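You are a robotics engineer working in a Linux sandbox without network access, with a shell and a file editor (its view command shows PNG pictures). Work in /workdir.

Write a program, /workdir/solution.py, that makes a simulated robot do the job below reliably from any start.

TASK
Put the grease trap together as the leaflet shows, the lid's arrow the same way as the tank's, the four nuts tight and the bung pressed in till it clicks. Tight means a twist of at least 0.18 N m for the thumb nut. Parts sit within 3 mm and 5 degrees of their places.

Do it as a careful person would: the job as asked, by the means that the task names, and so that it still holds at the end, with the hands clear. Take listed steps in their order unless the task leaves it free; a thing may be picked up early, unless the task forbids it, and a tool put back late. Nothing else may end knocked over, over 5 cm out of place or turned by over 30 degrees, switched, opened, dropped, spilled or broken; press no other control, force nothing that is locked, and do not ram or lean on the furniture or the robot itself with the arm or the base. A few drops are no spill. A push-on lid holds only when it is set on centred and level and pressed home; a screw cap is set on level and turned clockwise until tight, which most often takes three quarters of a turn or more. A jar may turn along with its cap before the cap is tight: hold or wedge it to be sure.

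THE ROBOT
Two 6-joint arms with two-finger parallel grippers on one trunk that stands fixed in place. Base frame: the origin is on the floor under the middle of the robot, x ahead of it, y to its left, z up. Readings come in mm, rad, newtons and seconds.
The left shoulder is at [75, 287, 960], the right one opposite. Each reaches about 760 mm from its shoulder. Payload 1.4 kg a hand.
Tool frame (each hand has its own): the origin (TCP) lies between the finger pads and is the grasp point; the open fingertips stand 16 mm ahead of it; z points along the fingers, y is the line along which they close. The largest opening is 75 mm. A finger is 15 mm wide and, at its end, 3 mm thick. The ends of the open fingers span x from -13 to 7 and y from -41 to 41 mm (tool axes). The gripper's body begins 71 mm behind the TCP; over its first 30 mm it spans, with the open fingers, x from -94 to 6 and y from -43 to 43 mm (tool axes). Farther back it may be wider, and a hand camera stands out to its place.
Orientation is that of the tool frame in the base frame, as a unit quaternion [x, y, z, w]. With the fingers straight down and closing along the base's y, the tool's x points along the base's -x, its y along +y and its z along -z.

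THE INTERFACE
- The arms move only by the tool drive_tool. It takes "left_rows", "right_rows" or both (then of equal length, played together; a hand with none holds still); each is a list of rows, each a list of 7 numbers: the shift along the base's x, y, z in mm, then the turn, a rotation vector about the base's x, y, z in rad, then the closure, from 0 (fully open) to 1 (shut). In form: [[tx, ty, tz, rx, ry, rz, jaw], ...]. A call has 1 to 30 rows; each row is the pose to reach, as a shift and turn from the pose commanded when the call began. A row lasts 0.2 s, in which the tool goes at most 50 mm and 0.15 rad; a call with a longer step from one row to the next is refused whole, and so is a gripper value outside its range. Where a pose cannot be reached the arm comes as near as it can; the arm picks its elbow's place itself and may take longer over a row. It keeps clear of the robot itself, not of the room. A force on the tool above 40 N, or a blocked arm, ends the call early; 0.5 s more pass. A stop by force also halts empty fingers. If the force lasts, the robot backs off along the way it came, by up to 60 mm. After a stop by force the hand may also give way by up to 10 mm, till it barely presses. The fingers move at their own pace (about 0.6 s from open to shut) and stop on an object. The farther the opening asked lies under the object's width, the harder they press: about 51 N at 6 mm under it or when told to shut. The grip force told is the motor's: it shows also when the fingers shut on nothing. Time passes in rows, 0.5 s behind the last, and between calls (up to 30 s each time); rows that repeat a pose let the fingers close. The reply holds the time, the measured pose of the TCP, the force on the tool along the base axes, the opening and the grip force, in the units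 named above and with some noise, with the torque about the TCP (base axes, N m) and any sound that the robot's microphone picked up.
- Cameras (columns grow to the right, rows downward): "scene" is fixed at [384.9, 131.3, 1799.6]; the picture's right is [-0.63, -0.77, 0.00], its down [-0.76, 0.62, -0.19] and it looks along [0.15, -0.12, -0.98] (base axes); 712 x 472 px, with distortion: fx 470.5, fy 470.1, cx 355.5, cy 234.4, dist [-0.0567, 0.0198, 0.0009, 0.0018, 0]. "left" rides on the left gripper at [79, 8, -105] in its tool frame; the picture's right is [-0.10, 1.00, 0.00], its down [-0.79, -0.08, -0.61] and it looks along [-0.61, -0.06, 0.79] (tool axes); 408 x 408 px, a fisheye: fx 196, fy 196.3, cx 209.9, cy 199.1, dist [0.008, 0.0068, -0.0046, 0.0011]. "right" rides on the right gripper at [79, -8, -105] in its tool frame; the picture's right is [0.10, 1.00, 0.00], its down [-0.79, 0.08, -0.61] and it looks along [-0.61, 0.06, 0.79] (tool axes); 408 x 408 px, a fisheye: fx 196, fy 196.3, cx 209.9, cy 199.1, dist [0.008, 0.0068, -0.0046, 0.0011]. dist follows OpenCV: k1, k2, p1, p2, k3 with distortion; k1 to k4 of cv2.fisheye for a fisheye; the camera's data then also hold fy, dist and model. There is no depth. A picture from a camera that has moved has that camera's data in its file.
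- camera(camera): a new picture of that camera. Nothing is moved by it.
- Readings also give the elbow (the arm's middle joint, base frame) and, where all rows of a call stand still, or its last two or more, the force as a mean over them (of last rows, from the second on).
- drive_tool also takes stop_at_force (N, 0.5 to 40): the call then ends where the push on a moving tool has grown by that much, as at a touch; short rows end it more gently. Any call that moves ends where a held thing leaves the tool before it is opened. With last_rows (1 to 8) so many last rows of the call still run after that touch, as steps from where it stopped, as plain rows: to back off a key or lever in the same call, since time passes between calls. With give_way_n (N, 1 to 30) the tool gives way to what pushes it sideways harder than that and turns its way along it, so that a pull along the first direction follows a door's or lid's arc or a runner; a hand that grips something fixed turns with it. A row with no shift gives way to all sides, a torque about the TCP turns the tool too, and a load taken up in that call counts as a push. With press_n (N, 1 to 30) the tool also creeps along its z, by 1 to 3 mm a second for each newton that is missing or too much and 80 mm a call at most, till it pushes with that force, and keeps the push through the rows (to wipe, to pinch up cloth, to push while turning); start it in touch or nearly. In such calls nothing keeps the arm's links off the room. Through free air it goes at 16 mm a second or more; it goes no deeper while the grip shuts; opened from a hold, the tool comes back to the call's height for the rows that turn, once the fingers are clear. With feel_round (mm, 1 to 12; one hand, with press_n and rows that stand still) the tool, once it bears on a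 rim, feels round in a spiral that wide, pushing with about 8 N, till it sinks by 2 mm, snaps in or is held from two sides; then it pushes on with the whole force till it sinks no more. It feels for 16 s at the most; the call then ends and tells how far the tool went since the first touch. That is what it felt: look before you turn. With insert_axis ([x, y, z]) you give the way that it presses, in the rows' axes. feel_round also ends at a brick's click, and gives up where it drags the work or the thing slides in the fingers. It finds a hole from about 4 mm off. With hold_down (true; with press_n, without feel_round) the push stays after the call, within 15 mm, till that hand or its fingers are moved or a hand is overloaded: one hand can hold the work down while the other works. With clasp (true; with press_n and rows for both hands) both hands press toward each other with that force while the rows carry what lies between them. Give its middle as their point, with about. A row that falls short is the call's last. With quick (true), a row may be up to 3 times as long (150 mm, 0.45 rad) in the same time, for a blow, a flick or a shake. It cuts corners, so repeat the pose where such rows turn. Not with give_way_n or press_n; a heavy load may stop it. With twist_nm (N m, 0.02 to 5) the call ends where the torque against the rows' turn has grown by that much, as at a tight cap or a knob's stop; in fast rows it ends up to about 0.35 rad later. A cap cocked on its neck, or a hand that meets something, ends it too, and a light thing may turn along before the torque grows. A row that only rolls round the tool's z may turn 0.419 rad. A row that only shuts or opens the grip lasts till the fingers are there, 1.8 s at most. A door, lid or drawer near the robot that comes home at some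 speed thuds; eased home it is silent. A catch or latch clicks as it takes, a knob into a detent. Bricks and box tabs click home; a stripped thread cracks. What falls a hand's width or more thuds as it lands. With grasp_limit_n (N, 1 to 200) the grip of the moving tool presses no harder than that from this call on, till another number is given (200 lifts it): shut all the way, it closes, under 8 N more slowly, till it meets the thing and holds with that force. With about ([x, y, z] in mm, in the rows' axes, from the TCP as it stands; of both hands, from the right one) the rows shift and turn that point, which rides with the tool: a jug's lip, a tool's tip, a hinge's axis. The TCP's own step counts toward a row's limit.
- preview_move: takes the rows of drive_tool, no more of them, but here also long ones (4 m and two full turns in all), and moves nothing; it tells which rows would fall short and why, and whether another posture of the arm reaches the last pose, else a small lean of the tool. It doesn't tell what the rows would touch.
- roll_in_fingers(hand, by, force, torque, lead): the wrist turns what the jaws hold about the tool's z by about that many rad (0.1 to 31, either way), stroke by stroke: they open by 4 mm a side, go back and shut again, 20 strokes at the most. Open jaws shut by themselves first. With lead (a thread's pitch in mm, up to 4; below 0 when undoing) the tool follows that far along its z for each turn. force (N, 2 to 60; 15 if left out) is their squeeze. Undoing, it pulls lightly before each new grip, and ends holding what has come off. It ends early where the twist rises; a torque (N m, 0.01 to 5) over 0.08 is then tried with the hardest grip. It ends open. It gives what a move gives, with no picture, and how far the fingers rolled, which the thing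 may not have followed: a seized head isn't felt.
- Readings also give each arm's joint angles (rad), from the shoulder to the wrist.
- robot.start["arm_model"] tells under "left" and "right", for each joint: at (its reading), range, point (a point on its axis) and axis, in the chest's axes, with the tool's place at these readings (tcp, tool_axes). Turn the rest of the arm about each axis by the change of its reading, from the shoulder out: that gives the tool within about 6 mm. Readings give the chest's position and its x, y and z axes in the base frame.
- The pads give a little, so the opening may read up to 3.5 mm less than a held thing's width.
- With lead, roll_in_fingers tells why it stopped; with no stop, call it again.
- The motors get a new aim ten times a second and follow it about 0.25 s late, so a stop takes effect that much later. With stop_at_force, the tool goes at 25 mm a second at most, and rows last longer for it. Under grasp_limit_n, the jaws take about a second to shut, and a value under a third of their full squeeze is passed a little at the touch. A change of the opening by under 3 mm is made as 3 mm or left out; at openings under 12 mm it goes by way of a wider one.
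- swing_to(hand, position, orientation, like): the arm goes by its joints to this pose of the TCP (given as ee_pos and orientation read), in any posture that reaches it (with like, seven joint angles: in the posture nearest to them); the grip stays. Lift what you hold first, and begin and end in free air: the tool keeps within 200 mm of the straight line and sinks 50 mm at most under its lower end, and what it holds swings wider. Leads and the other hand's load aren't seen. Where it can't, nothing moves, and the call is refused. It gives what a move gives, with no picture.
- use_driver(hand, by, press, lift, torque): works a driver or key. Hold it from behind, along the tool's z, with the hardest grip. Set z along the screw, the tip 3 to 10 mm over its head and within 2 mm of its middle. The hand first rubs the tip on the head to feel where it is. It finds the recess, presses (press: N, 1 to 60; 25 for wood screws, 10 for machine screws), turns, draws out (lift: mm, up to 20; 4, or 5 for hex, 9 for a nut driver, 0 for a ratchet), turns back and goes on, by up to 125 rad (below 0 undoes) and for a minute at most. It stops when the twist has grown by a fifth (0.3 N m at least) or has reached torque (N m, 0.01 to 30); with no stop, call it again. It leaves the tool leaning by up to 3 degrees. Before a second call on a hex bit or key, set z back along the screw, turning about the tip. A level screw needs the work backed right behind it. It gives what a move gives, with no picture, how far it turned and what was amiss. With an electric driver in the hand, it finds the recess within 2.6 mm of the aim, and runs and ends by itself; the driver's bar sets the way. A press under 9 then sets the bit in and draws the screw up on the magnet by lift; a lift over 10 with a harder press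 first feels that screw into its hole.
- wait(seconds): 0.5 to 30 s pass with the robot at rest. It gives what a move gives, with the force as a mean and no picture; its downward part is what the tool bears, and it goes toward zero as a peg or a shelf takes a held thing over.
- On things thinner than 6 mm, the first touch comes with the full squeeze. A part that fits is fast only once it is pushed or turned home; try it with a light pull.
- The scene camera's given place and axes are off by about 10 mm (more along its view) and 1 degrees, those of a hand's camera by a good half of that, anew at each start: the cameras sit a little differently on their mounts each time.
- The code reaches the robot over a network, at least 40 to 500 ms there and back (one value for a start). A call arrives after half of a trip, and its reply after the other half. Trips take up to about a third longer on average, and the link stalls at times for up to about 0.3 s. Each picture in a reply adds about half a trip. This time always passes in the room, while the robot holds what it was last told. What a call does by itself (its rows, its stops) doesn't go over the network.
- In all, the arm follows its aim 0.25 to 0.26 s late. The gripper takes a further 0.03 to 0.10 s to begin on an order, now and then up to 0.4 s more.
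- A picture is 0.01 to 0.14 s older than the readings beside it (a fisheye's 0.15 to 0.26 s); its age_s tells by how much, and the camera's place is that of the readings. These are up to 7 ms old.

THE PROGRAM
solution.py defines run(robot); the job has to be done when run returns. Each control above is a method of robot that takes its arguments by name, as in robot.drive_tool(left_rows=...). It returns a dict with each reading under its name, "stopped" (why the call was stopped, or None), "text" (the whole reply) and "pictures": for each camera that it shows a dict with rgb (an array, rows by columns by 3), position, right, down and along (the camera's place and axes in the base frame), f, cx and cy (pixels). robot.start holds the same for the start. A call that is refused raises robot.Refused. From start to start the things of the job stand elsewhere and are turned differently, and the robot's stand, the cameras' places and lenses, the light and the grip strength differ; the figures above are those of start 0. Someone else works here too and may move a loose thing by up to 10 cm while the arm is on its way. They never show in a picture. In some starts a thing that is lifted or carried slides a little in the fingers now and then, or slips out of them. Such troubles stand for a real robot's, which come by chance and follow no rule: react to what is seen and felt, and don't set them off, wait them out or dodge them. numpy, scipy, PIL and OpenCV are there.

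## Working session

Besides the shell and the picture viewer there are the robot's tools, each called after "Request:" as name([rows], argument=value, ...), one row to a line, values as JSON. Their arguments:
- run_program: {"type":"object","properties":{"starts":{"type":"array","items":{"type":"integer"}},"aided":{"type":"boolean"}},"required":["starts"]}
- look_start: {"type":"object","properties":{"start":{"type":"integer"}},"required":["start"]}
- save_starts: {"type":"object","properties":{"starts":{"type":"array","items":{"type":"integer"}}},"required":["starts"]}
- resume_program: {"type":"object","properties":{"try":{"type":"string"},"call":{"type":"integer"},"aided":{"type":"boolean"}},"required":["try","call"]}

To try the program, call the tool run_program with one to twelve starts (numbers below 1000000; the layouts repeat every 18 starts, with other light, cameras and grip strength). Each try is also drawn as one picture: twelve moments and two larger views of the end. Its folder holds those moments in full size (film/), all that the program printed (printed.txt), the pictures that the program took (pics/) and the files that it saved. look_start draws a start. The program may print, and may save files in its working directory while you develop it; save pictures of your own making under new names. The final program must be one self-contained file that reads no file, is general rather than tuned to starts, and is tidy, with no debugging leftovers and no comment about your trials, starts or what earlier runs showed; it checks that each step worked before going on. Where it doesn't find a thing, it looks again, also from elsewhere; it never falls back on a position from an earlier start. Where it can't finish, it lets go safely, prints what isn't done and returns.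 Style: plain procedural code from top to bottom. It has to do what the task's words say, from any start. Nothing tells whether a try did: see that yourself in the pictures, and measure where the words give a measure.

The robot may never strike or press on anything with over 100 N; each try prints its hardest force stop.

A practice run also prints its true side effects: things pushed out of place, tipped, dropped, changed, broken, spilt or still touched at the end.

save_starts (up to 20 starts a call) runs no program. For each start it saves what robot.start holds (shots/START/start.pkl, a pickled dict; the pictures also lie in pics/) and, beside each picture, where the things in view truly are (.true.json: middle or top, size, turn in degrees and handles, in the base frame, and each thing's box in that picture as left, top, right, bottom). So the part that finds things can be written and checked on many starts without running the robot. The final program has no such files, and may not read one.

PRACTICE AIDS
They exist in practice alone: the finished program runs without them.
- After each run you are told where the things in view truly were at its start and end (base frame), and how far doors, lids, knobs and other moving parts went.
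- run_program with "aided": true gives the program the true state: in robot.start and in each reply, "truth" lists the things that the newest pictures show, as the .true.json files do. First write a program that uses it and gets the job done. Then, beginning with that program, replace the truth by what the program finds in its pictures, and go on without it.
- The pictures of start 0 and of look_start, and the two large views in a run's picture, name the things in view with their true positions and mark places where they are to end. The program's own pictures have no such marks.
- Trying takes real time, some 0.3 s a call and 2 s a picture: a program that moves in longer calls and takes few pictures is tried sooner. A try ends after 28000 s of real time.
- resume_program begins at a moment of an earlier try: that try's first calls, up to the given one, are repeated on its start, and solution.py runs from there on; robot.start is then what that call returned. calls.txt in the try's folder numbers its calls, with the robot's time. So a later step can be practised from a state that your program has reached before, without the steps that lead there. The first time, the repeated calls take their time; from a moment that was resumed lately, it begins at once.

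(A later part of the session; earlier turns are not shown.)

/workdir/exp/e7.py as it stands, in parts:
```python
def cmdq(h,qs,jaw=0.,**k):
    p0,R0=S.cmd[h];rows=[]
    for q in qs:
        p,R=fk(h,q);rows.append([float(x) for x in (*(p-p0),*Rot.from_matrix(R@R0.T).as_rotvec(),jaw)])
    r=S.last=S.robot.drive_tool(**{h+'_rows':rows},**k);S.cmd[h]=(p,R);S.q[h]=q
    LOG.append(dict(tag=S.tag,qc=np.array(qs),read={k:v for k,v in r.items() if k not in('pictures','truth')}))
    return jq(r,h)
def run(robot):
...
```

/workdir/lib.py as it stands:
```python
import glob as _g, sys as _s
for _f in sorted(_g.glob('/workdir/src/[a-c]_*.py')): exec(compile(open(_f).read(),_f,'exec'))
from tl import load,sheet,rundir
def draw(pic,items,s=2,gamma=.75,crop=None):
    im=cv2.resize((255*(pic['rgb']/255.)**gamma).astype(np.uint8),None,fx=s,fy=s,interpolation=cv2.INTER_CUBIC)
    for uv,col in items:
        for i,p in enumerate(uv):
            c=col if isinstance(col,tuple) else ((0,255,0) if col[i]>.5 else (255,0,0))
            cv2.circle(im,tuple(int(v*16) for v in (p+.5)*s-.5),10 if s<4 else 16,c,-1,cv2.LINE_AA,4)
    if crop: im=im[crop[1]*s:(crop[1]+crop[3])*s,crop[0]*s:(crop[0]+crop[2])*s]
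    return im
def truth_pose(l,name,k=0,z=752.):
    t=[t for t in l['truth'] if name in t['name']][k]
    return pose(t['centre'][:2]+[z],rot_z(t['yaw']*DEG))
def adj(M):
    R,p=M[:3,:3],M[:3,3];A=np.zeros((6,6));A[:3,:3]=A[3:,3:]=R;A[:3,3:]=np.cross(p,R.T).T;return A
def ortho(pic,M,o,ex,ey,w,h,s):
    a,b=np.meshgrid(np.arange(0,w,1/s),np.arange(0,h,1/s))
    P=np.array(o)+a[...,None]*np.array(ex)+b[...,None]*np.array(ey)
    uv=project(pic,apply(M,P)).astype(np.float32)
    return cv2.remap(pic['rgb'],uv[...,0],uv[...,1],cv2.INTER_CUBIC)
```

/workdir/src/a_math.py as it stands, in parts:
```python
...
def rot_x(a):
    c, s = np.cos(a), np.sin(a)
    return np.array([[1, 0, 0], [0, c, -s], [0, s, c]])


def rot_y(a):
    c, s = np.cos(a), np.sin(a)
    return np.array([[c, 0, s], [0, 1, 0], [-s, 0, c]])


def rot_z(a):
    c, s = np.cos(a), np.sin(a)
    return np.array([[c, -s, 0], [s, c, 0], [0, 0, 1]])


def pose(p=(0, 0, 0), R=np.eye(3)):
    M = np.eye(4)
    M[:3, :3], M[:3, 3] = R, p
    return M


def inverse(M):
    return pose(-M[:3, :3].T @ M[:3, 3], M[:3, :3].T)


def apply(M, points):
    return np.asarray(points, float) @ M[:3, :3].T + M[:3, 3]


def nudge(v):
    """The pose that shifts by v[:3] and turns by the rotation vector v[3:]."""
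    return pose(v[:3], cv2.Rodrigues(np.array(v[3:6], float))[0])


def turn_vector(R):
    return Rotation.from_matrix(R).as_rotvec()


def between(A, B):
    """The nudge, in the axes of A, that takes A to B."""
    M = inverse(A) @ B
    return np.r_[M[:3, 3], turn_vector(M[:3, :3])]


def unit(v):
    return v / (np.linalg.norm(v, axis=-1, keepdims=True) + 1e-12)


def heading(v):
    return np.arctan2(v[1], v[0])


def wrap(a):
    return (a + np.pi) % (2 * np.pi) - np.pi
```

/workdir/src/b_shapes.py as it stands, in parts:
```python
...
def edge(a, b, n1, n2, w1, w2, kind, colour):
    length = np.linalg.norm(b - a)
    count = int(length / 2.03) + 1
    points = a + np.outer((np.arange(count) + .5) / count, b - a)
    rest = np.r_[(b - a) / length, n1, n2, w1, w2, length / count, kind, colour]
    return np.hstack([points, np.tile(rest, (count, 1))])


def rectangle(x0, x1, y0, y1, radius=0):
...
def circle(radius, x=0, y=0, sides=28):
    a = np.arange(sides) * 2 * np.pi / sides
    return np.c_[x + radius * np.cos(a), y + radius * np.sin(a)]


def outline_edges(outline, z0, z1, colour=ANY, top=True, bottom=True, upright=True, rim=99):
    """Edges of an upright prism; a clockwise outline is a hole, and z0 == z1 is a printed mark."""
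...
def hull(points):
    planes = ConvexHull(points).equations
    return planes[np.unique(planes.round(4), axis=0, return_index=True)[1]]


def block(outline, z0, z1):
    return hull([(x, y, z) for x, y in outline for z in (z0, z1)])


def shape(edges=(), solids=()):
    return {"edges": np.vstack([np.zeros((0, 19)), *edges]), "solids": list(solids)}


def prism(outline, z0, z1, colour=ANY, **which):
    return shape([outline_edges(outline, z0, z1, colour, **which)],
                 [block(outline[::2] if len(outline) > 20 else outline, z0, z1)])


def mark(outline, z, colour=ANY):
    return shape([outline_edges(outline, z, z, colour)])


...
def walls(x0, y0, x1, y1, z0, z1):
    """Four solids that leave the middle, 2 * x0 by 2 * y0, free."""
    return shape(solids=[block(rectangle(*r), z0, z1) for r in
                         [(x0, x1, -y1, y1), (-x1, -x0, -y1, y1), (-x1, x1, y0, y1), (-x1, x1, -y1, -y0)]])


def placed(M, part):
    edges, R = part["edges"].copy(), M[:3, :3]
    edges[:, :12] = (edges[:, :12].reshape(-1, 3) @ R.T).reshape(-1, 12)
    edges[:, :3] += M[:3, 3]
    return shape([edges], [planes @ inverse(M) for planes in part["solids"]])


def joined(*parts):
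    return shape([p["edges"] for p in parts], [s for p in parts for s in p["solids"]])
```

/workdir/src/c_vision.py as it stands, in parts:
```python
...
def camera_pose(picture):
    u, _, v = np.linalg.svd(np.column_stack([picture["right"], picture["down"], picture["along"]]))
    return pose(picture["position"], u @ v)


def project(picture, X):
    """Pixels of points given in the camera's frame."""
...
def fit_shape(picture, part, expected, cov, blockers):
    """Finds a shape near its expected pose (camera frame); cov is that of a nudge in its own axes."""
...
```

```bash
cd /workdir/src; cat > d_things.py <<'E'

# ---------------------------------------------------------------- the things of the job
# Each frame has its origin in the middle of the thing's underside; the arrows of tank and lid are +x.

FLANGE_TOP, STUD_TOP, TANK_FLOOR, SPIGOT_TOP, LID_THICKNESS = 114, 132, 17, 38, 6
STUDS = [(-108, 74), (108, 74), (108, -74), (-108, -74)]
SLOT_X = {"screen": -35, "baffle": 10, "weir": 55}
PLATE_HEIGHT = {"screen": 90, "baffle": 92, "weir": 72}
RACK_X = {"screen": 290, "baffle": 190, "weir": 240}
STRAINER_X, SPIGOT_X, BUNG_HOLE_X = -73, 84, 80
NUTS = ["nut 1", "nut 2", "nut 3", "nut 4"]
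FACING_FRONT = rot_x(90 * DEG)

SHAPES = {
    "board": joined(mark(rectangle(-359.5, 359.5, -139.3, 139.3, 8), 0),
                    shape(solids=[block(rectangle(-360, 360, -140, 140), -12, 0)]),
                    shape(solids=[block(rectangle(x - 8, x + 8, 4, 128), 0, 17) for x in RACK_X.values()])),
    "tank": joined(
        mark(rectangle(-122, 122, -86, 86, 8), FLANGE_TOP),
        rim(rectangle(-107, 107, -62, 62), TANK_FLOOR, FLANGE_TOP, 15),
        walls(107, 62, 122, 86, FLANGE_TOP - 3, FLANGE_TOP),
        walls(107, 62, 109.5, 64.5, 14, FLANGE_TOP - 2),
        shape([outline_edges(rectangle(-109.5, 109.5, -64.5, 64.5), 14, FLANGE_TOP - 3, top=False)],
              [block(rectangle(-108, 108, -63, 63), 14, TANK_FLOOR)]),
        placed(pose((0, -64.5, 0), FACING_FRONT), mark(rectangle(-60, 60, 58, 88), 0, YELLOW)),
        placed(pose((0, 0, 84), rot_y(-90 * DEG)), prism(circle(19.8), 109.5, 132)),
        placed(pose((0, 0, 60), rot_y(90 * DEG)), prism(circle(16), 109.5, 132, DARK)),
        prism(circle(10.3, SPIGOT_X), TANK_FLOOR, SPIGOT_TOP, bottom=False),
        *[prism(circle(2.9, x, y, 16), FLANGE_TOP, STUD_TOP) for x, y in STUDS]),
    "screen": prism(rectangle(-1.5, 1.5, -60.8, 60.8), 0, PLATE_HEIGHT["screen"]),
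    "baffle": prism(rectangle(-1.5, 1.5, -60.8, 60.8), 0, PLATE_HEIGHT["baffle"], BLUE),
    "weir": prism(rectangle(-1.5, 1.5, -60.8, 60.8), 0, PLATE_HEIGHT["weir"], YELLOW),
    "strainer": joined(shape([outline_edges(rectangle(-57.6, 57.6, -28.6, 28.6), 0, 78, rim=2.5)]),
                       rim(rectangle(-55.2, 55.2, -26, 26), 0, 78, 2.5), walls(55.2, 26, 57.6, 28.6, 0, 78),
                       prism(rectangle(-5.8, 5.8, -25.5, 25.5), 78, 91.5, bottom=False)),
    "pipe": joined(prism(circle(13.9), 0, 80), rim(circle(10.9), 0, 80, 3)),
    "lid": joined(prism(rectangle(-121.8, 121.8, -85.8, 85.8, 8), 0, LID_THICKNESS, DARK),
                  prism(rectangle(-38.5, 38.5, -7.3, 7.3), LID_THICKNESS, 31.6),
                  mark(rectangle(-60.2, 60.2, -60.2, -29.9), LID_THICKNESS, YELLOW),
                  rim(circle(11.3, BUNG_HOLE_X), 0, LID_THICKNESS),
                  *[rim(circle(3.5, x, y, 12), 0, LID_THICKNESS) for x, y in STUDS]),
    "bung": joined(prism(circle(14.7), 8, 10.6, ORANGE), prism(circle(8.8), 10.6, 24),
                   shape(solids=[block(circle(11, sides=12), 0, 8)])),
    **{nut: joined(prism(circle(13), 6, 18, RED), mark(circle(2.9, sides=12), 18, DARK),
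                   shape(solids=[block(circle(7, sides=12), 0, 6)])) for nut in NUTS},
}

# Where the parts board keeps each part.  This only tells where to look first.
BOARD_PLACE = {"tank": pose((0, 42, 0)), "strainer": pose((215, -75, 0)), "pipe": pose((325, -75, 0)),
               "lid": pose((-262, 0, 0), rot_z(90 * DEG)), "bung": pose((115, -105, 0)),
               **{plate: pose((x, 66, 0)) for plate, x in RACK_X.items()},
               **{nut: pose((-125 + 60 * k, -105, 0)) for k, nut in enumerate(NUTS)}}
WEIGHT = {"screen": .5, "baffle": .5, "weir": .4, "strainer": 1., "pipe": .3, "lid": 3., "bung": .1,
          **{nut: .1 for nut in NUTS}}  # newtons


# ---------------------------------------------------------------- the arms

HANDS = ("left", "right")
SIDE = {"left": 1, "right": -1}
JOINT_LOW = np.array([-2.583, -1.535, .035, -1.535, .035, -2.059])
JOINT_HIGH = np.array([3.019, 2.059, 3.054, 1.535, 3.106, 2.059])
STIFFNESS = np.array([80, 80, 80, 10, 10, 10.])  # N m per rad
FRICTION = np.array([5, 15, 14, 9, 8, 8.]) / 1000  # how far a joint trails its command
UPPER_ARM, FOREARM, ELBOW_KINK = 264, np.hypot(245, 60), np.arctan2(60, 245)
FLIP = np.diag([-1., 1, -1])
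FULL_OPENING = 75
# A finger, from tip to root: z, outer face, and z, x, y of its slanted far edge; y counts from the pad.
FINGER = np.array([(14.8, 3., 14.8, -2.3, -.4), (6.8, 4.2, 6.8, -11.7, -.1), (-1.2, 5.5, -1.2, -19.7, .3),
                   (-13.2, 7.8, -11.2, -27.8, .7), (-25.2, 12.7, -21.2, -35.9, 1.1),
                   (-37.2, 17.5, -31.2, -44.2, 1.5), (-49.2, 22.2, -41.2, -52.9, 2.)])
FINGER_FRONT = 7.4


def shoulder(hand):
    return np.array([60, 300 * SIDE[hand], 960.])


def arm_chain(hand, q):
    """The tool's pose, and a point on and the direction of each joint's axis."""
    s = SIDE[hand]
    R0 = rot_z(-s * q[0])
    R1 = R0 @ rot_y(q[1])
    R2 = R1 @ rot_y(q[2] - np.pi / 2)
    R3 = R2 @ rot_y(q[3] - np.pi / 2)
    R4 = R3 @ rot_x(s * (q[4] - np.pi / 2))
    R5 = R4 @ rot_z(s * q[5])
    points = np.cumsum([shoulder(hand), R0 @ (20, 0, 0), R1 @ (0, 0, UPPER_ARM), R2 @ (245, 0, 60),
                        R3 @ (0, 0, -74), np.zeros(3)], axis=0)
    axes = np.array([-s * UP, R0[:, 1], R0[:, 1], R0[:, 1], s * R3[:, 0], s * R4[:, 2]])
    return pose(points[5] + R5 @ (-44, 0, -166.3), R5 @ FLIP), points, axes


def arm_jacobian(hand, q, point=None):
    """Shift of a point (the TCP if none) and turn of the tool for each joint's turn, in base axes."""
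    tool, points, axes = arm_chain(hand, q)
    return np.hstack([np.cross(axes, (tool[:3, 3] if point is None else point) - points), axes]).T


def arm_joints(hand, tool):
    """The joint angles for a tool pose, and how far the arm must stretch (516 at the most)."""
    s = SIDE[hand]
    wrist = apply(tool, (-44, 0, -166.3)) - shoulder(hand)
    bearing = heading(wrist)
    M = rot_z(-bearing) @ tool[:3, :3] @ FLIP
    pitch = np.arctan2(M[0, 2], M[2, 2])
    x, z = np.hypot(wrist[0], wrist[1]) - 20 + 74 * np.sin(pitch), wrist[2] + 74 * np.cos(pitch)
    stretch = np.hypot(x, z)
    bend = np.arccos(np.clip((stretch ** 2 - UPPER_ARM ** 2 - FOREARM ** 2) / (2 * UPPER_ARM * FOREARM), -1, 1))
    lift = np.arctan2(x, z) - np.arctan2(FOREARM * np.sin(bend), UPPER_ARM + FOREARM * np.cos(bend))
    return np.array([-s * bearing, lift, bend + ELBOW_KINK, pitch + np.pi - lift - bend - ELBOW_KINK,
                     np.pi / 2 - s * np.arcsin(np.clip(M[1, 2], -1, 1)), s * np.arctan2(M[1, 0], M[1, 1])]), stretch


def own_weight_torque(hand, q):
    tool, points, axes = arm_chain(hand, q)
    middles = np.vstack([points[0], (points[1:4] + points[2:5]) / 2, points[5], apply(tool, (-44, 0, -90))])
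    weights = np.array([0, 14.4, 9.8, 4.6, 3.9, 7.8]) / 1000
    levers = np.triu(np.ones((6, 6))) * weights @ middles - points * np.cumsum(weights[::-1])[::-1, None]
    return (np.cross(levers, -UP) * axes).sum(1)


def tool_axes(bearing, tilt):
    """Fingers tilted from straight down toward the bearing, closing level, with the camera behind."""
    return rot_z(bearing) @ rot_y(-tilt) @ FLIP


def finger_outline(opening):
    """The fingers' edges as the hand's camera sees them."""
    edges, front = [], np.array([1., 0, 0])
    for s in (1, -1):
        out = np.array([0, s, 0.])
        outer = np.c_[np.full(7, FINGER_FRONT), s * (opening / 2 + FINGER[:, 1]), FINGER[:, 0]]
        far = np.c_[FINGER[:, 3], s * (opening / 2 + FINGER[:, 4]), FINGER[:, 2]]
        tip = np.array([FINGER_FRONT, far[0, 1], far[0, 2]])
        edges += [edge(a, b, front, out, 9, 9, PRINTED, ANY) for a, b in zip([tip, *outer], outer)]
        edges += [edge(a, b, -out, -front, 9, 9, PRINTED, ANY) for a, b in zip([tip, *far[:-2]], far)]
    return shape(edges)


def gripper_solids(opening):
    """What hides things from the hand's own camera, a little grown."""
    solids = [block(rectangle(-100, 11, -50, 50), -200, -62), block(rectangle(-100, 11, -62, 62), -75, -56)]
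    sections = [(17, 4.5, -4), (-13, 9.5, -32), (-56, 27, -72)]
    for s in (1, -1):
        for pair in zip(sections, sections[1:]):
            solids.append(hull([(x, s * (opening / 2 + y), z) for z, thick, far in pair
                                for x in (far, 9) for y in (-1, thick)]))
    return solids


def spread_points(corners, step):
    """Points about `step` apart on all lines between the given corners."""
    corners = np.array(corners, float)
    return np.vstack([np.linspace(a, b, int(np.linalg.norm(b - a) / step) + 2)
                      for k, a in enumerate(corners) for b in corners[:k]])


def finger_points():
    points = []
    for z in np.r_[16:-30:-3.5, -30:-72:-7]:
        far = np.interp(-z, np.r_[-FINGER[:, 2], 62], np.r_[FINGER[:, 3], -90])
        thick = np.interp(-z, -FINGER[:, 0], FINGER[:, 1])
        points += [(x, y, z) for x in np.linspace(far, FINGER_FRONT, 5) for y in (0, thick)]
    return np.array(points)


def body_points():
    """Points on the gripper's body, its motors, the camera and the camera's rod."""
    ring = circle(1, sides=10)
    return np.vstack([spread_points([(x, y, z) for x in (-94, 6) for y in (-43, 43)], 9) for z in (-71, -101)]
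                     + [np.c_[ring * r + (-44, 0), np.full(10, z)] for r, z in ((31, -125), (40, -150), (45, -185))]
                     + [spread_points([(x, y, z) for x in (72, 100) for y in (-22, 22) for z in (-100, -128)], 14),
                        np.linspace((-15, 0, -122), (75, 0, -112), 12)])


FINGER_POINTS, BODY_POINTS = finger_points(), body_points()

E
cat > e_filter.py <<'E'

# ---------------------------------------------------------------- what is known, and how well

class S:
    """The state of the run."""


ARM_SIGMA = {"offset": np.full(6, .05), "sag": np.array([.01, 3, 4, 8, 8, .01]) / 1000,
             "play": np.array([2, 2, 2.5, 4, 5, 5]) / 1000, "mount": np.array([4, 4, 6.5, .008, .008, .008])}
SLOTS = {key: slice(6 * k, 6 * k + 6) for k, key in enumerate(
    [(hand, what) for hand in HANDS for what in ARM_SIGMA] + ["scene", *SHAPES])}
ON_SUPPORT = (2, 2, .3, .2 * DEG, .2 * DEG, 1 * DEG)


class Trouble(Exception):
    """A step did not work; the text says what went wrong."""


def reset_slot(key, sigma):
    k = SLOTS[key]
    S.x[k], S.cov[k, :], S.cov[:, k] = 0, 0, 0
    S.cov[k, k] = np.diag(np.square(sigma))


def take_reply(reply):
    """Notes the readings; the play of a joint that has moved is less well known."""
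    S.reply = reply
    for hand in HANDS:
        read = pose(reply[hand + "_ee_pos"], Rotation.from_quat(reply[hand + "_orientation"]).as_matrix())
        q = np.array(reply[hand + "_joint angles"])[[0, 1, 3, 4, 5, 6]]
        tool = arm_chain(hand, q)[0]
        trust = np.array([8, 8, 8, 1200, 1200, 1200.])
        gap = np.r_[read[:3, 3] - tool[:3, 3], turn_vector(read[:3, :3] @ tool[:3, :3].T)] * trust
        J = arm_jacobian(hand, q) * trust[:, None]
        q = q + np.linalg.solve(J.T @ J + 1000. ** 2 * np.eye(6), J.T @ gap)
        k, keep = SLOTS[hand, "play"], np.exp(-np.maximum(abs(q - S.q.get(hand, q)) - .001, 0) / .1)
        S.x[k] *= keep
        S.cov[k, :] *= keep[:, None]
        S.cov[:, k] *= keep
        S.cov[k, k] += np.diag((1 - keep ** 2) * ARM_SIGMA["play"] ** 2)
        S.q[hand], S.opening[hand] = q, reply[hand + "_opening"]
        S.aim.setdefault(hand, read)


def held_by(hand):
    return next((name for name, parent in S.parent.items() if parent == hand), None)


def load_torque(hand, q):
    """Joint torques (N m) from the weight of what the hand carries."""
    name = held_by(hand)
    if name is None:
        return np.zeros(6)
    middle = apply(arm_chain(hand, q)[0], local_pose(name)[:3, 3])
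    return -S.weight[name] / 1000 * arm_jacobian(hand, q, middle)[2]


def joint_error(hand, q, x, torque=None):
    """How far the true joint angles lie from the readings q."""
    if torque is None:
        torque = own_weight_torque(hand, q) + load_torque(hand, q)
    return x[SLOTS[hand, "offset"]] + x[SLOTS[hand, "play"]] + x[SLOTS[hand, "sag"]] * torque


def local_pose(name, x=None):
    return S.base[name] @ nudge((S.x if x is None else x)[SLOTS[name]])


def where(name, x=None):
    """The true pose, in the base frame, of a thing or of a hand's tool."""
    x = S.x if x is None else x
    if name in HANDS:
        return arm_chain(name, S.q[name] + joint_error(name, S.q[name], x))[0]
    parent = S.parent[name]
    return local_pose(name, x) if parent is None else where(parent, x) @ local_pose(name, x)


def camera_at(camera, x=None):
    x = S.x if x is None else x
    if camera == "scene":
        return S.base["scene"] @ nudge(x[SLOTS["scene"]])
    return where(camera, x) @ S.base[camera] @ nudge(x[SLOTS[camera, "mount"]])


def put(name, parent, world_pose, sigma=ON_SUPPORT):
    """Notes that a thing now stands on, or is held by, the parent."""
    base = world_pose if parent is None else inverse(where(parent)) @ world_pose
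    S.parent[name], S.base[name] = parent, base
    reset_slot(name, sigma)


def loosen(name, sigma):
    """Allows that a thing has shifted since it was last seen."""
    S.cov[SLOTS[name], SLOTS[name]] += np.diag(np.square(sigma))


def linearise(camera, name, x):
    """The pose of a thing in a camera's frame, and how it changes with the state."""
    keys, link = ["scene"] if camera == "scene" else [(camera, what) for what in ARM_SIGMA], name
    while link is not None:
        keys += [(link, what) for what in ARM_SIGMA] if link in HANDS else [link]
        link = S.parent.get(link)
    seen = inverse(camera_at(camera, x)) @ where(name, x)
    H = np.zeros((6, len(x)))
    for i in {i for key in keys for i in range(SLOTS[key].start, SLOTS[key].stop)}:
        shifted = x.copy()
        shifted[i] += 1e-5
        H[:, i] = between(seen, inverse(camera_at(camera, shifted)) @ where(name, shifted)) / 1e-5
    return seen, H


def absorb(camera, name, fit, seen, H):
    """Kalman update by one fit, which is never trusted beyond a small floor."""
    floor = np.diag(np.square([.25, .25, .25, .002, .002, .002]))
    soften = np.linalg.inv(np.eye(6) + fit["information"] @ floor)
    information, pull = soften @ fit["information"], soften @ fit["pull"]
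    x = S.x
    for again in (True, False):
        gain = S.cov @ H.T @ np.linalg.inv(np.eye(6) + information @ H @ S.cov @ H.T)
        away = between(seen, fit["pose"])
        x = S.x + gain @ (information @ (away + H @ (x - S.x)) + pull)
        if not again or np.linalg.norm(away[3:]) < .02:
            break
        seen, H = linearise(camera, name, x)
    S.x, S.cov = x, S.cov - gain @ information @ H @ S.cov
    S.cov = (S.cov + S.cov.T) / 2


# ---------------------------------------------------------------- looking

def snapshot(camera):
    picture = dict(S.robot.camera(camera=camera)["pictures"][camera])
    picture["camera"] = camera
    return picture


def blockers(camera, skip):
    """The solids, in the camera's frame, of the hand and of all things but the skipped ones."""
    eye = camera_at(camera)
    solids = [planes @ inverse(where(name)) @ eye for name in S.parent if name not in skip
              for planes in SHAPES[name]["solids"]]
    if camera in HANDS and camera not in skip:
        solids += [planes @ inverse(where(camera)) @ eye for planes in gripper_solids(S.opening[camera])]
    return solids


def try_fit(picture, name, part=None, skip=()):
    """Fits a thing where it is expected, without yet believing the result."""
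    camera = picture["camera"]
    seen, H = linearise(camera, name, S.x)
    cov = H @ S.cov @ H.T + np.diag(np.square([.3, .3, .3, .002, .002, .002]))
    fit = fit_shape(picture, part or SHAPES[name], seen, cov, blockers(camera, (name, *skip)))
    return fit, seen, H


def see(picture, name, part=None, skip=(), least=.55):
    """Updates the state from a thing in a picture.  True if it is there, None if it could not show."""
    fit, seen, H = try_fit(picture, name, part, skip)
    if fit is None:
        return None
    if fit["match"] < least:
        return False
    absorb(picture["camera"], name, fit, seen, H)
    return True


def see_fingers(picture):
    hand = picture["camera"]
    return see(picture, hand, finger_outline(S.opening[hand]), skip=SHAPES)


def look(hand, *names):
    """Takes a picture with a hand's camera and fits the named things; tells which were found."""
    picture = snapshot(hand)
    found = {name: see(picture, name) for name in names}
    if held_by(hand) is None and S.opening[hand] > 35 and S.finger_looks[hand] < 6:
        S.finger_looks[hand] += bool(see_fingers(picture))
    S.picture = picture
    return found

E
cat > f_motion.py <<'E'

# ---------------------------------------------------------------- room for the hand

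def solid_table(name):
    solids = SHAPES[name]["solids"]
    corners = SHAPES[name]["edges"][:, :3]
    return (np.vstack(solids), np.cumsum([0] + [len(s) for s in solids[:-1]]),
            corners.min(0) - (40, 40, 60), corners.max(0) + 60)


SOLID_TABLES = {name: solid_table(name) for name in SHAPES}
TABLE_BELOW_BOARD = 12


def obstacles(*skip):
    """The things that stand about, each with the pose that takes the base frame into its own."""
    return {name: inverse(where(name)) for name in S.parent if name not in skip and S.parent[name] not in HANDS}


def distance(points, scene):
    """How near the points come to the things of a scene or to the table; 40 stands for far."""
    nearest = min(40, points[:, 2].min() - S.table)
    for name, to_own in scene.items():
        planes, first, low, high = SOLID_TABLES[name]
        own = apply(to_own, points)
        own = own[((own > low) & (own < high)).all(1)]
        if len(own):
            depth = np.maximum.reduceat(own @ planes[:, :3].T + planes[:, 3], first, axis=1)
            nearest = min(nearest, depth.min())
    return nearest


def fingers_at(opening):
    one = FINGER_POINTS + (0, opening / 2, 0)
    return np.vstack([one, one * (1, -1, 1)])


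def hand_points(hand):
    """Points on the hand and on what it holds, in the tool's frame."""
    name = held_by(hand)
    load = [apply(local_pose(name), SHAPES[name]["edges"][::3, :3])] if name else []
    return np.vstack([fingers_at(S.opening[hand]), BODY_POINTS, *load])


def reach_margin(hand, tool):
    """Positive if the arm reaches the pose with room to spare; roughly in mm."""
    q, stretch = arm_joints(hand, tool)
    q = q - S.x[SLOTS[hand, "offset"]]
    wrist = apply(tool, (-44, 0, -166.3)) - shoulder(hand)
    return min(505 - stretch, stretch - 130, 200 * (np.minimum(q - JOINT_LOW, JOINT_HIGH - q).min() - .07),
               np.hypot(wrist[0], wrist[1]) - 130)


def leaned_into_reach(hand, tool):
    """The pose itself, or else the pose leaned about the TCP as little as the arm needs."""
    across = np.cross(unit((tool[:3, 3] - shoulder(hand)) * (1, 1, 0)), UP)
    for degrees in sorted(np.arange(-60, 61, 1.5), key=abs):
        leaned = pose(tool[:3, 3], nudge(np.r_[0, 0, 0, across * degrees * DEG])[:3, :3] @ tool[:3, :3])
        if reach_margin(hand, leaned) >= -4:
            return leaned
    raise Trouble(f"the {hand} arm does not reach {tool[:3, 3].round()}")


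def raised(tool, height):
    return pose(height * UP) @ tool


# ---------------------------------------------------------------- moving

def wanted_joints(hand, tool):
    """The readings that the joints will have when the tool truly is at the pose."""
    q = arm_joints(hand, tool)[0]
    return q - joint_error(hand, q - S.x[SLOTS[hand, "offset"]], S.x)


def closure(opening):
    return float(np.clip(1 - opening / FULL_OPENING, 0, 1))


def drive(hand, commands, jaws=None, **options):
    """Sends one row for each commanded set of joint angles, and more where the steps are too long."""
    jaws = [S.jaw[hand]] * len(commands) if jaws is None else jaws
    steps, last = [], arm_joints(hand, S.aim[hand])[0]
    for q, jaw in zip(commands, jaws):
        q = np.clip(q, JOINT_LOW + (.01, .01, .3, .01, .01, .01), JOINT_HIGH - .01)
        gap = between(arm_chain(hand, last)[0], arm_chain(hand, q)[0])
        count = int(max(np.linalg.norm(gap[:3]) / 44, np.linalg.norm(gap[3:]) / .135, abs(q - last).max() / .25)) + 1
        steps += [(arm_chain(hand, last + (q - last) * k / count)[0], jaw) for k in range(1, count + 1)]
        last = q
    while steps:
        start, rows = S.aim[hand], []
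        while steps and len(rows) < 30 and np.linalg.norm(between(start, steps[0][0])[3:]) < 2.6:
            S.aim[hand], S.jaw[hand] = steps.pop(0)
            shift, turn = S.aim[hand][:3, 3] - start[:3, 3], turn_vector(S.aim[hand][:3, :3] @ start[:3, :3].T)
            rows.append([float(v) for v in (*shift, *turn, S.jaw[hand])])
        take_reply(S.robot.drive_tool(**{hand + "_rows": rows}, **options))
        if S.reply["stopped"]:
            S.aim[hand] = arm_chain(hand, S.q[hand])[0]
            raise Trouble(f"the {hand} arm was stopped: {S.reply['stopped']}")


def lead(hand, q, force=None, at=None):
    """How far the command must lie beyond the joints q to bear the load and push with a force (N)."""
    torque = -load_torque(hand, q)
    if force is not None:
        torque = torque + arm_jacobian(hand, q, at)[:3].T @ force / 1000
    return torque / STIFFNESS


def line(start, end, step):
    """Poses from start (left out) to end, with steps of at most `step` mm at the fingers or the wrist."""
    shift, turn = end[:3, 3] - start[:3, 3], turn_vector(end[:3, :3] @ start[:3, :3].T)
    count = int(max(np.linalg.norm(shift), 300 * np.linalg.norm(turn)) / step) + 1
    return [pose(start[:3, 3] + shift * f, nudge(np.r_[0, 0, 0, turn * f])[:3, :3] @ start[:3, :3])
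            for f in np.arange(1, count + 1) / count]


def commands_along(hand, poses, start=None):
    """Joint commands that lead each joint by its friction in the way that it is going."""
    q = S.q[hand] if start is None else start
    drag = np.clip((arm_joints(hand, S.aim[hand])[0] - q - lead(hand, q)) / FRICTION, -1, 1) * (start is None)
    commands = []
    for tool in poses:
        q, before = wanted_joints(hand, tool), q
        drag = np.clip(drag + (q - before) / .003, -1, 1)
        commands.append(q + lead(hand, q) + .9 * FRICTION * drag)
    return commands


def move(hand, tool, step=20, opening=None):
    """Goes straight to a pose, easing in at the end."""
    if opening is not None:
        S.jaw[hand] = closure(opening)
    poses = line(where(hand), tool, step)
    if len(poses) > 1:
        poses[-1:] = line(poses[-2], tool, step * .55)
    drive(hand, commands_along(hand, poses))


def miss(hand, tool, point=(0, 0, 0)):
    """How far a point of the tool is from where the pose would have it: level, in height, in angle."""
    now = where(hand)
    gap = apply(tool, point) - apply(now, point)
    return np.hypot(gap[0], gap[1]), abs(gap[2]), np.linalg.norm(between(now, tool)[3:])


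def settle(hand, tool, level=1., height=2., angle=.02, point=(0, 0, 0), tries=4):
    """Corrects the joints, against their friction, till a point of the tool is near enough to its aim."""
    for _ in range(tries):
        if (np.array(miss(hand, tool, point)) <= (level, height, angle)).all():
            return True
        q, now = S.q[hand], where(hand)
        trust = 1 / np.array([level, level, height, angle, angle, angle])
        gap = np.r_[apply(tool, point) - apply(now, point), turn_vector(tool[:3, :3] @ now[:3, :3].T)] * trust
        J = arm_jacobian(hand, q, apply(now, point)) * trust[:, None]
        need = np.linalg.solve(J.T @ J + np.diag(1 / np.array([.02, .012, .012, .03, .03, .03]) ** 2), J.T @ gap)
        way = np.sign(need)
        lag = arm_joints(hand, S.aim[hand])[0] - q - lead(hand, q)
        drag = np.where(abs(need) > .001, way * np.clip(way * lag, .8 * FRICTION, 2.5 * FRICTION), .8 * lag)
        drive(hand, [q + need + lead(hand, q) + drag])
    return bool((np.array(miss(hand, tool, point)) <= (level, height, angle)).all())


def arc(hand, start, end, step):
    """Poses from start to end that swing round the arm's base."""
    centre = shoulder(hand) * (1, 1, 0)
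    a, b = (heading(M[:3, 3] - centre) for M in (start, end))
    flat = [pose(R=rot_z(-angle)) @ pose(-centre) @ M for angle, M in ((a, start), (b, end))]
    rolls = [SIDE[hand] * arm_joints(hand, M)[0][5] for M in (start, end)]
    flat = [M @ pose(R=rot_z(roll)) for M, roll in zip(flat, rolls)]
    span = max(np.linalg.norm(end[:3, 3] - start[:3, 3]), 300 * np.linalg.norm(between(start, end)[3:]),
               300 * abs(rolls[1] - rolls[0]))
    count, turn = int(span / step) + 1, between(*flat)[3:]
    return [pose(centre, rot_z(a + f * (b - a)))
            @ pose(flat[0][:3, 3] * (1 - f) + flat[1][:3, 3] * f, flat[0][:3, :3])
            @ nudge(np.r_[0, 0, 0, turn * f]) @ pose(R=rot_z(-rolls[0] * (1 - f) - rolls[1] * f))
            for f in np.arange(1, count + 1) / count]


def travel(hand, tool, opening=None, step=30):
    """Goes to a pose by the lowest way, up, across and down, that leaves room around hand and load."""
    start, scene, points = where(hand), obstacles(), hand_points(hand)
    if opening is not None:
        points = np.vstack([points, fingers_at(opening)])
    for rise in range(0, 261, 20):
        top = min(start[2, 3], tool[2, 3]) + rise
        a, b = (raised(M, max(top - M[2, 3], 0)) for M in (start, tool))
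        across = [leaned_into_reach(hand, M) for M in arc(hand, a, b, step)]
        room = [distance(apply(M, points), scene) for M in across]
        ends = [distance(apply(M, points), scene) - 3 for M in (start, tool)]
        gone = [np.array([np.linalg.norm(between(end, M) * (1, 1, 1, 150, 150, 150)) for M in across])
                for end in (a, b)]
        if (room >= np.minimum(28, np.minimum(ends[0] + .4 * gone[0], ends[1] + .4 * gone[1]))).all():
            break
    else:
        raise Trouble(f"no free way for the {hand} hand")
    up = line(start, a, step * .7) if a[2, 3] > start[2, 3] + 1 else []
    down = line(b, tool, step * .7) if b[2, 3] > tool[2, 3] + 1 else []
    poses = [leaned_into_reach(hand, M) for M in up] + across + [leaned_into_reach(hand, M) for M in down]
    if len(poses) > 1:
        poses[-1:] = line(poses[-2], poses[-1], step * .4)
    jaws = [S.jaw[hand] if opening is None or k < len(up) else closure(opening) for k in range(len(poses))]
    drive(hand, commands_along(hand, poses), jaws)


def set_jaws(hand, opening, force=None):
    """Opens or shuts the fingers where the hand stands."""
    options = {} if force is None else {"grasp_limit_n": force}
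    drive(hand, [arm_joints(hand, S.aim[hand])[0]] * 2, [closure(opening)] * 2, **options)

E
cat > g_survey.py <<'E'

# ---------------------------------------------------------------- finding the kit

def begin(robot):
    S.robot, S.x, S.cov = robot, np.zeros(6 * len(SLOTS)), np.zeros((6 * len(SLOTS),) * 2)
    S.q, S.opening, S.aim, S.parent, S.weight = {}, {}, {}, {}, dict(WEIGHT)
    S.finger_looks = {hand: 0 for hand in HANDS}
    take_reply(robot.start)
    S.jaw = {hand: closure(S.opening[hand]) for hand in HANDS}
    pictures = {camera: {**picture, "camera": camera} for camera, picture in robot.start["pictures"].items()}
    S.base = {"scene": camera_pose(pictures["scene"])}
    reset_slot("scene", (8, 8, 15, .015, .015, .015))
    for hand in HANDS:
        for what, sigma in ARM_SIGMA.items():
            reset_slot((hand, what), sigma)
        S.base[hand] = inverse(S.aim[hand]) @ camera_pose(pictures[hand])
        see_fingers(pictures[hand])
    return pictures["scene"]


def colour_maps(picture):
    """How red, orange, yellow and blue each pixel is, from 0 to 1, whatever the light."""
    r, g, b = np.moveaxis(np.log(cv2.GaussianBlur(picture["rgb"], (0, 0), .7).astype(np.float32) + 12), 2, 0)
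    warm, cool = r - g - np.median(r - g), g - b - np.median(g - b)
    maps = {RED: (warm - 1.3 * abs(cool) - .15) / .25, ORANGE: np.minimum(warm - .15, cool - .25) / .15,
            YELLOW: (cool - 1.5 * abs(warm - .1) - .3) / .25, BLUE: np.minimum(-warm - .1, -cool - .15) / .15}
    return {colour: np.clip(m, 0, 1) for colour, m in maps.items()}


def kit_shape():
    return joined(SHAPES["board"], *[placed(M, SHAPES[name]) for name, M in BOARD_PLACE.items()])


def board_guesses(picture, height):
    """Poses of the board that put the coloured parts on the picture's coloured patches, best first."""
    maps, to_camera, cell = colour_maps(picture), inverse(camera_at("scene")), 5
    x, y = np.meshgrid(np.arange(-100, 1200, cell), np.arange(-1000, 1000, cell), indexing="ij")
    spots = [(RED, nut, (0, 0, 16)) for nut in NUTS] + [
        (ORANGE, "bung", (0, 0, 16)), (YELLOW, "lid", (-40, -45, 6)), (YELLOW, "lid", (40, -45, 6)),
        (YELLOW, "weir", (0, 0, 60)), (BLUE, "baffle", (0, -35, 75)), (BLUE, "baffle", (0, 35, 75))]
    layers = []
    for colour, name, point in spots:
        spot = apply(BOARD_PLACE[name], point)
        uv = project(picture, apply(to_camera, np.stack([x, y, np.full(x.shape, height + spot[2])], -1)))
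        layer = cv2.remap(cv2.dilate(maps[colour], np.ones((3, 3))), uv.astype(np.float32), None, cv2.INTER_LINEAR)
        layers.append((spot, cv2.GaussianBlur(layer, (0, 0), 1.2)))
    guesses = []
    for yaw in np.arange(0, 360, 2) * DEG:
        total = 0
        for spot, layer in layers:
            shift = rot_z(yaw) @ spot / cell
            total = total + cv2.warpAffine(layer, np.array([[1, 0, -shift[1]], [0, 1, -shift[0]]]), layer.shape[::-1])
        k = np.argmax(total)
        guesses.append((total.flat[k], pose((x.flat[k], y.flat[k], height), rot_z(yaw))))
    best = []
    for score, M in sorted(guesses, key=lambda guess: -guess[0]):
        if all(np.linalg.norm(between(M, other) * (1, 1, 1, 0, 0, 300)) > 60 for other in best):
            best.append(M)
    return best[:3]


def find_board(picture):
    """Finds the board with its parts in a picture of the scene camera."""
    kit, sigma, fits = kit_shape(), (12, 12, 20, .1 * DEG, .1 * DEG, 2.5 * DEG), []
    for guess in board_guesses(picture, 750):
        put("board", None, guess, sigma)
        fit = try_fit(picture, "board", kit)[0]
        fits += [(fit["score"], guess)] if fit else []
    if not fits:
        return False
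    put("board", None, max(fits, key=lambda fit: fit[0])[1], sigma)
    if not see(picture, "board", kit, least=.5):
        return False
    for name, place in BOARD_PLACE.items():
        put(name, "board", where("board") @ place)
    S.table = where("board")[2, 3] - TABLE_BELOW_BOARD
    return True

E
cd ..; sed -i 's/\[a-c\]_/[a-y]_/' lib.py; cat > s9.py <<'E'
from lib import *
import pickle,time
lay=pickle.load(open('lay.pkl','rb'))
class Rb: pass
_tf=try_fit
def try_fit(*a,**k):
    r=_tf(*a,**k);FITS.append(r[0]);return r
ims=[]
for s in range(18):
    FITS=[]
    r=Rb();r.start=pickle.load(open('shots/%d/start.pkl'%s,'rb'));t=time.time()
    p=begin(r);ok=find_board(p)
    print(s,ok,between(lay[s],where('tank'))*[1,1,1,57,57,57] if ok else '',[(f['count'],round(float(f['match']),2),round(float(f['score']))) for f in FITS if f],round(time.time()-t,1))
E
OMP_NUM_THREADS=1 python3 s9.py
```

```text
0 True [ -6.36 -15.09  -5.27  -0.02   0.02   0.28] [] 2.7
1 True [ 9.27  9.6   4.8  -0.    0.   -1.09] [] 2.3
2 True [ -6.17 -11.71  -4.15  -0.02   0.    -0.73] [] 2.5
3 True [-10.16   3.34  -3.87   0.     0.02   0.67] [] 2.8
4 True [ 4.44 -6.23 14.2  -0.01 -0.01 -0.49] [] 3.4
5 True [ 7.47 -2.03  5.63  0.01 -0.01  0.63] [] 2.3
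6 True [ 4.48 -6.27 -0.03 -0.   -0.01  0.76] [] 3.1
7 True [ 3.3  -0.69 -5.94 -0.   -0.02  0.51] [] 3.7
8 True [-19.58  -8.29  -5.87  -0.01   0.01   0.03] [] 2.9
9 True [-1.47  6.53 -2.98 -0.01 -0.    2.09] [] 2.6
10 True [ -1.8   11.9  -15.44   0.02   0.     0.31] [] 3.5
11 True [ 16.06 -13.24  -1.87  -0.02   0.01  -0.54] [] 3.0
12 True [-3.56 10.2   2.42  0.   -0.   -0.07] [] 2.4
13 True [-10.1    4.7   -2.62   0.01   0.01   0.21] [] 3.4
14 True [ -8.73 -22.25   1.18  -0.01   0.01   1.24] [] 2.2
15 True [-5.27  7.33  1.47  0.   -0.01 -0.73] [] 3.5
16 True [-17.58 -19.47   5.4   -0.02  -0.01   1.38] [] 3.6
17 True [-6.57 -3.85 -5.6  -0.01  0.01  0.56] [] 2.8
```

```bash
cd /workdir; head -5 runs/009_start5/calls.txt | cut -c1-200; ls runs/009_start5 runs/009_start5/pics | head -20
mkdir -p dev; cat > dev/wrap.py <<'E'


# ================================================================ development harness (not in the final program)
import pickle as _pk, time as _time, copy as _copy, traceback as _tb, base64 as _b64, zlib as _zl
np.set_printoptions(precision=1, suppress=True, linewidth=220)
DEV = dict(n=0, truth=None, pics=[], calls=[], t0=_time.time())
def _state(): return _copy.deepcopy({k: v for k, v in vars(S).items() if not k.startswith('__') and k not in ('robot', 'picture', 'reply')})
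class _Proxy:
    def __init__(s, r): s.r = r; s.start = r.start; s.Refused = r.Refused
    def __getattr__(s, name):
        f = getattr(s.r, name)
        def call(**k):
            out = f(**k); DEV['n'] += 1
            if out.get('truth') and name == 'camera': DEV['truth'] = out['truth']
            if name == 'camera':
                DEV['pics'].append(dict(n=DEV['n'], cam=k['camera'], pic={a: b for a, b in out['pictures'][k['camera']].items() if a != 'rgb'}, png=cv2.imencode('.png', out['pictures'][k['camera']]['rgb'])[1], state=_state(), truth=out.get('truth'), fits=[], note=DEV.get('note')))
            else:
                DEV['calls'].append(dict(n=DEV['n'], name=name, k=k, out={a: b for a, b in out.items() if a not in ('pictures', 'truth')}, note=DEV.get('note')))
                for l in out['text'].split('\n'):
                    if not any(l.startswith(p) for p in ('time_s', 'left_', 'right_', 'chest', 'left joints allow', 'right joints allow')) and l.strip(): log('!!', l[:260])
            return out
        return call
_lines = []
def log(*a):
    s = '[%d] ' % DEV['n'] + ' '.join(('%.2f' % x) if isinstance(x, float) else str(x) for x in a); _lines.append(s)
    open('dev.txt', 'a').write(s + '\n')
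_tf0 = try_fit
def try_fit(picture, name, *a, **k):
    fit, seen, H = _tf0(picture, name, *a, **k)
    if DEV['pics']: DEV['pics'][-1]['fits'].append(dict(name=name, seen=seen, **({k: fit[k] for k in ('pose', 'match', 'count', 'matches', 'information', 'score')} | {'uv': fit['samples']['uv']} if fit else {})))
    return fit, seen, H
_see0 = see
def see(picture, name, *a, **k):
    before = inverse(camera_at(picture['camera'])) @ where(name)
    r = _see0(picture, name, *a, **k)
    f = DEV['pics'][-1]['fits'][-1] if DEV['pics'] and DEV['pics'][-1]['fits'] else {}
    log('  see', picture['camera'], name, r, *((f['count'], float(f['match'])) if 'count' in f else ()), between(before, inverse(camera_at(picture['camera'])) @ where(name)) * [1, 1, 1, 57.3, 57.3, 57.3])
    return r
_TN = dict(tank='tank', screen='screen', baffle='baffle', weir='weir', strainer='strainer', pipe='pipe', lid='lid', bung='bung', nut='nut')
_HH = dict(tank=66, screen=45, baffle=46, weir=36, strainer=46, pipe=40, lid=16, bung=12.5, nut=9)
def truth_of(name):
    key = name.split()[0]; c = [t for t in DEV['truth'] or [] if key in t['name'] and 'leaflet' not in t['name']]
    if not c: return None
    p = apply(where(name), (0, 0, _HH[key]))
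    return min(c, key=lambda t: np.linalg.norm(np.array(t['centre']) - p))
def tell(name):
    """truth and belief, both in the tank's frame"""
    t, k = truth_of(name), truth_of('tank') or DEV.get('tank')
    if t is None or k is None: return log('  truth', name, 'not shown')
    DEV['tank'] = k; W = pose(k['centre'][:2] + [752], rot_z(k['yaw'] * DEG)); M = inverse(where('tank')) @ where(name)
    log('  truth', name, apply(inverse(W), t['centre']) - (0, 0, _HH[name.split()[0]]), 'yaw', t['yaw'] - k['yaw'], 'tilt', t['tilt'], '| belief', apply(M, (0, 0, _HH[name.split()[0]])) - (0, 0, _HH[name.split()[0]]), 'yaw %.1f tilt %.1f' % (heading(M[:3, 0]) / DEG, np.arccos(min(M[2, 2], 1)) / DEG))
def checkpoint(label):
    DEV['note'] = label; log('== ' + label, 't=%.0f real=%.0f' % (S.reply['time_s'], _time.time() - DEV['t0']))
    _pk.dump(_state(), open('ck_%d.pkl' % DEV['n'], 'wb'))
RESUME = None
def resumed(robot):
    if RESUME is None: return False
    for k, v in _pk.loads(_zl.decompress(_b64.b64decode(RESUME[1]))).items(): setattr(S, k, v)
    S.robot = robot; DEV['n'] = RESUME[0]; take_reply(robot.wait(seconds=.5)); return True
def _dev_run(main):
    def run(robot):
        robot = _Proxy(robot); DEV['truth'] = robot.start.get('truth')
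        try: main(robot)
        except BaseException as e:
            log('EXC', _tb.format_exc()[-1500:]); print('EXC', repr(e))
        log('end real=%.0f' % (_time.time() - DEV['t0']))
        _pk.dump(dict(pics=DEV['pics'], calls=DEV['calls']), open('log.pkl', 'wb'))
    return run
E
cat > build.py <<'E'
"""build.py final | build.py dev/x.py [run call]"""
import sys,glob,base64,zlib
src=''.join(open(f).read() for f in sorted(glob.glob('/workdir/src/[a-z]_*.py')))
if sys.argv[1]!='final':
    src+=open('/workdir/dev/wrap.py').read()+open(sys.argv[1]).read()
    if len(sys.argv)>2:
        d=glob.glob('/workdir/runs/%s*'%sys.argv[2])[0];print(d)
        src+='\nRESUME=(%d,%r)\n'%(int(sys.argv[3]),base64.b64encode(zlib.compress(open(d+'/ck_%s.pkl'%sys.argv[3],'rb').read())).decode())
    src+='\nrun=_dev_run(run)\n'
open('/workdir/solution.py','w').write(src);compile(src,'s','exec')
E
cat > dev/t1.py <<'E'
def run(robot):
    find_board(begin(robot));rng=np.random.default_rng(0)
    W=where('tank');A=W[1,3]<150
    for hand in (['left','right'] if A else ['left']):
        if A:
            other='right' if hand=='left' else 'left';s=SIDE[other]
            travel(other,pose(shoulder(other)+rot_z(s*.5)@(250,0,60),tool_axes(s*.5,0)))
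        first=True
        for i in range(22):
            W=where('tank')
            u=rng.uniform(-200,60) if A and hand=='left' else rng.uniform(-60,200) if A else rng.uniform(-150,150)
            if i%2==0 or i<2:
                p=apply(W,(u,rng.uniform(-80,60),260 if i<2 else rng.uniform(190,240)))
                T=leaned_into_reach(hand,pose(p,tool_axes(heading(p-shoulder(hand))+rng.uniform(-.5,.5),rng.uniform(5,35)*DEG)))
                travel(hand,T)
            else:
                T=leaned_into_reach(hand,pose(rng.uniform(-1,1,3)*12)@T);move(hand,T,8)
            m0=miss(hand,T);n=DEV['n'];ok=settle(hand,T);log('move',i,np.array(m0)*[1,1,57],'->',np.array(miss(hand,T))*[1,1,57],ok,DEV['n']-n)
            if first:
                pic=snapshot(hand);see(pic,'board',kit_shape(),skip=SHAPES);see_fingers(pic);first=False
                for n in BOARD_PLACE: see(pic,n)
            else: look(hand,'tank','board')
    for h in HANDS: log(h,*[S.x[SLOTS[h,w]]*1e3 for w in('offset','sag')],S.x[SLOTS[h,'mount']]*[1,1,1,57,57,57])
    log(where('tank')[:3,3])
E
python3 build.py dev/t1.py
```

```text
1 1.8 s drive_tool
2 2.6 s drive_tool
3 7.2 s drive_tool
4 7.3 s camera
5 8.9 s drive_tool
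runs/009_start5:
calls.txt
film
film.png
log.pkl
pics
printed.txt
solution.py

runs/009_start5/pics:
000_left.json
000_left.png
000_right.json
000_right.png
000_scene.json
000_scene.png
005_right.json
005_right.png
007_right.json
007_right.png
```

Request:
run_program(starts=[5,14], aided=true)

```text
start 5: the program ran to its end; ended at 212 s after 222 calls; force stops 0; side effects: none; picture: runs/012_start5/film.png
truly, at the start (base frame, mm): grease trap tank middle [561.0, -44.0, 818.0], turned -90.0 degrees; perforated screen middle [585.0, -334.0, 797.0], turned -90.0 degrees; arched baffle middle [585.0, -234.0, 798.0], turned -90.0 degrees; low weir middle [585.0, -284.0, 788.0], turned -90.0 degrees; crumb strainer middle [444.0, -259.0, 798.0], turned 0.0 degrees; outlet pipe middle [444.0, -369.0, 792.0], turned -90.0 degrees; trap lid middle [519.0, 218.0, 768.0], turned 0.0 degrees; thumb nut middle [414.0, 81.0, 761.0], turned -90.0 degrees; thumb nut middle [414.0, 21.0, 761.0], turned -90.0 degrees; thumb nut middle [414.0, -39.0, 761.0], turned -90.0 degrees; thumb nut middle [414.0, -99.0, 761.0], turned -90.0 degrees; inspection bung middle [414.0, -159.0, 765.0], turned -90.0 degrees; white parts board middle [519.0, -44.0, 754.0], turned -90.0 degrees
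truly, at the end (base frame, mm): grease trap tank middle [561.0, -44.0, 818.0], turned -90.0 degrees; perforated screen middle [585.0, -334.0, 797.0], turned -90.0 degrees; arched baffle middle [585.0, -234.0, 798.0], turned -90.0 degrees; low weir middle [585.0, -284.0, 788.0], turned -90.0 degrees; crumb strainer middle [444.0, -259.0, 798.0], turned 0.0 degrees; outlet pipe middle [444.0, -369.0, 792.0], turned -90.0 degrees; trap lid middle [519.0, 218.0, 768.0], turned 0.0 degrees; thumb nut middle [414.0, 81.0, 761.0], turned -90.0 degrees; thumb nut middle [414.0, 21.0, 761.0], turned -90.0 degrees; thumb nut middle [414.0, -39.0, 761.0], turned -90.0 degrees; thumb nut middle [414.0, -99.0, 761.0], turned -90.0 degrees; inspection bung middle [414.0, -159.0, 765.0], turned -90.0 degrees; white parts board middle [519.0, -44.0, 754.0], turned -90.0 degrees; grease trap leaflet middle [842.0, -166.0, 873.0], turned -110.0 degrees

start 14: the program ran to its end; ended at 91 s after 83 calls; force stops 0; side effects: none; picture: runs/012_start14/film.png
truly, at the start (base frame, mm): grease trap tank middle [472.0, 393.0, 818.0], turned -37.0 degrees; perforated screen middle [719.0, 240.0, 797.0], turned -37.0 degrees; arched baffle middle [638.0, 299.0, 798.0], turned -37.0 degrees; low weir middle [679.0, 270.0, 788.0], turned -37.0 degrees; crumb strainer middle [575.0, 171.0, 798.0], turned 53.0 degrees; outlet pipe middle [663.0, 106.0, 792.0], turned -37.0 degrees; trap lid middle [236.0, 516.0, 768.0], turned 53.0 degrees; thumb nut middle [284.0, 350.0, 761.0], turned -37.0 degrees; thumb nut middle [332.0, 314.0, 761.0], turned -37.0 degrees; thumb nut middle [380.0, 278.0, 761.0], turned -37.0 degrees; thumb nut middle [428.0, 242.0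, 761.0], turned -37.0 degrees; inspection bung middle [476.0, 207.0, 765.0], turned -37.0 degrees; white parts board middle [447.0, 360.0, 754.0], turned -37.0 degrees
truly, at the end (base frame, mm): grease trap tank middle [472.0, 393.0, 818.0], turned -37.0 degrees; perforated screen middle [719.0, 240.0, 797.0], turned -37.0 degrees; arched baffle middle [638.0, 299.0, 798.0], turned -37.0 degrees; low weir middle [679.0, 270.0, 788.0], turned -37.0 degrees; crumb strainer middle [575.0, 171.0, 798.0], turned 53.0 degrees; outlet pipe middle [663.0, 106.0, 792.0], turned -37.0 degrees; trap lid middle [236.0, 516.0, 768.0], turned 53.0 degrees; thumb nut middle [284.0, 350.0, 761.0], turned -37.0 degrees; thumb nut middle [332.0, 314.0, 761.0], turned -37.0 degrees; thumb nut middle [380.0, 278.0, 761.0], turned -37.0 degrees; thumb nut middle [428.0, 242.0, 761.0], turned -37.0 degrees; inspection bung middle [476.0, 207.0, 765.0], turned -37.0 degrees; white parts board middle [447.0, 360.0, 754.0], turned -37.0 degrees; grease trap leaflet middle [646.0, 622.0, 873.0], turned -40.0 degrees
```

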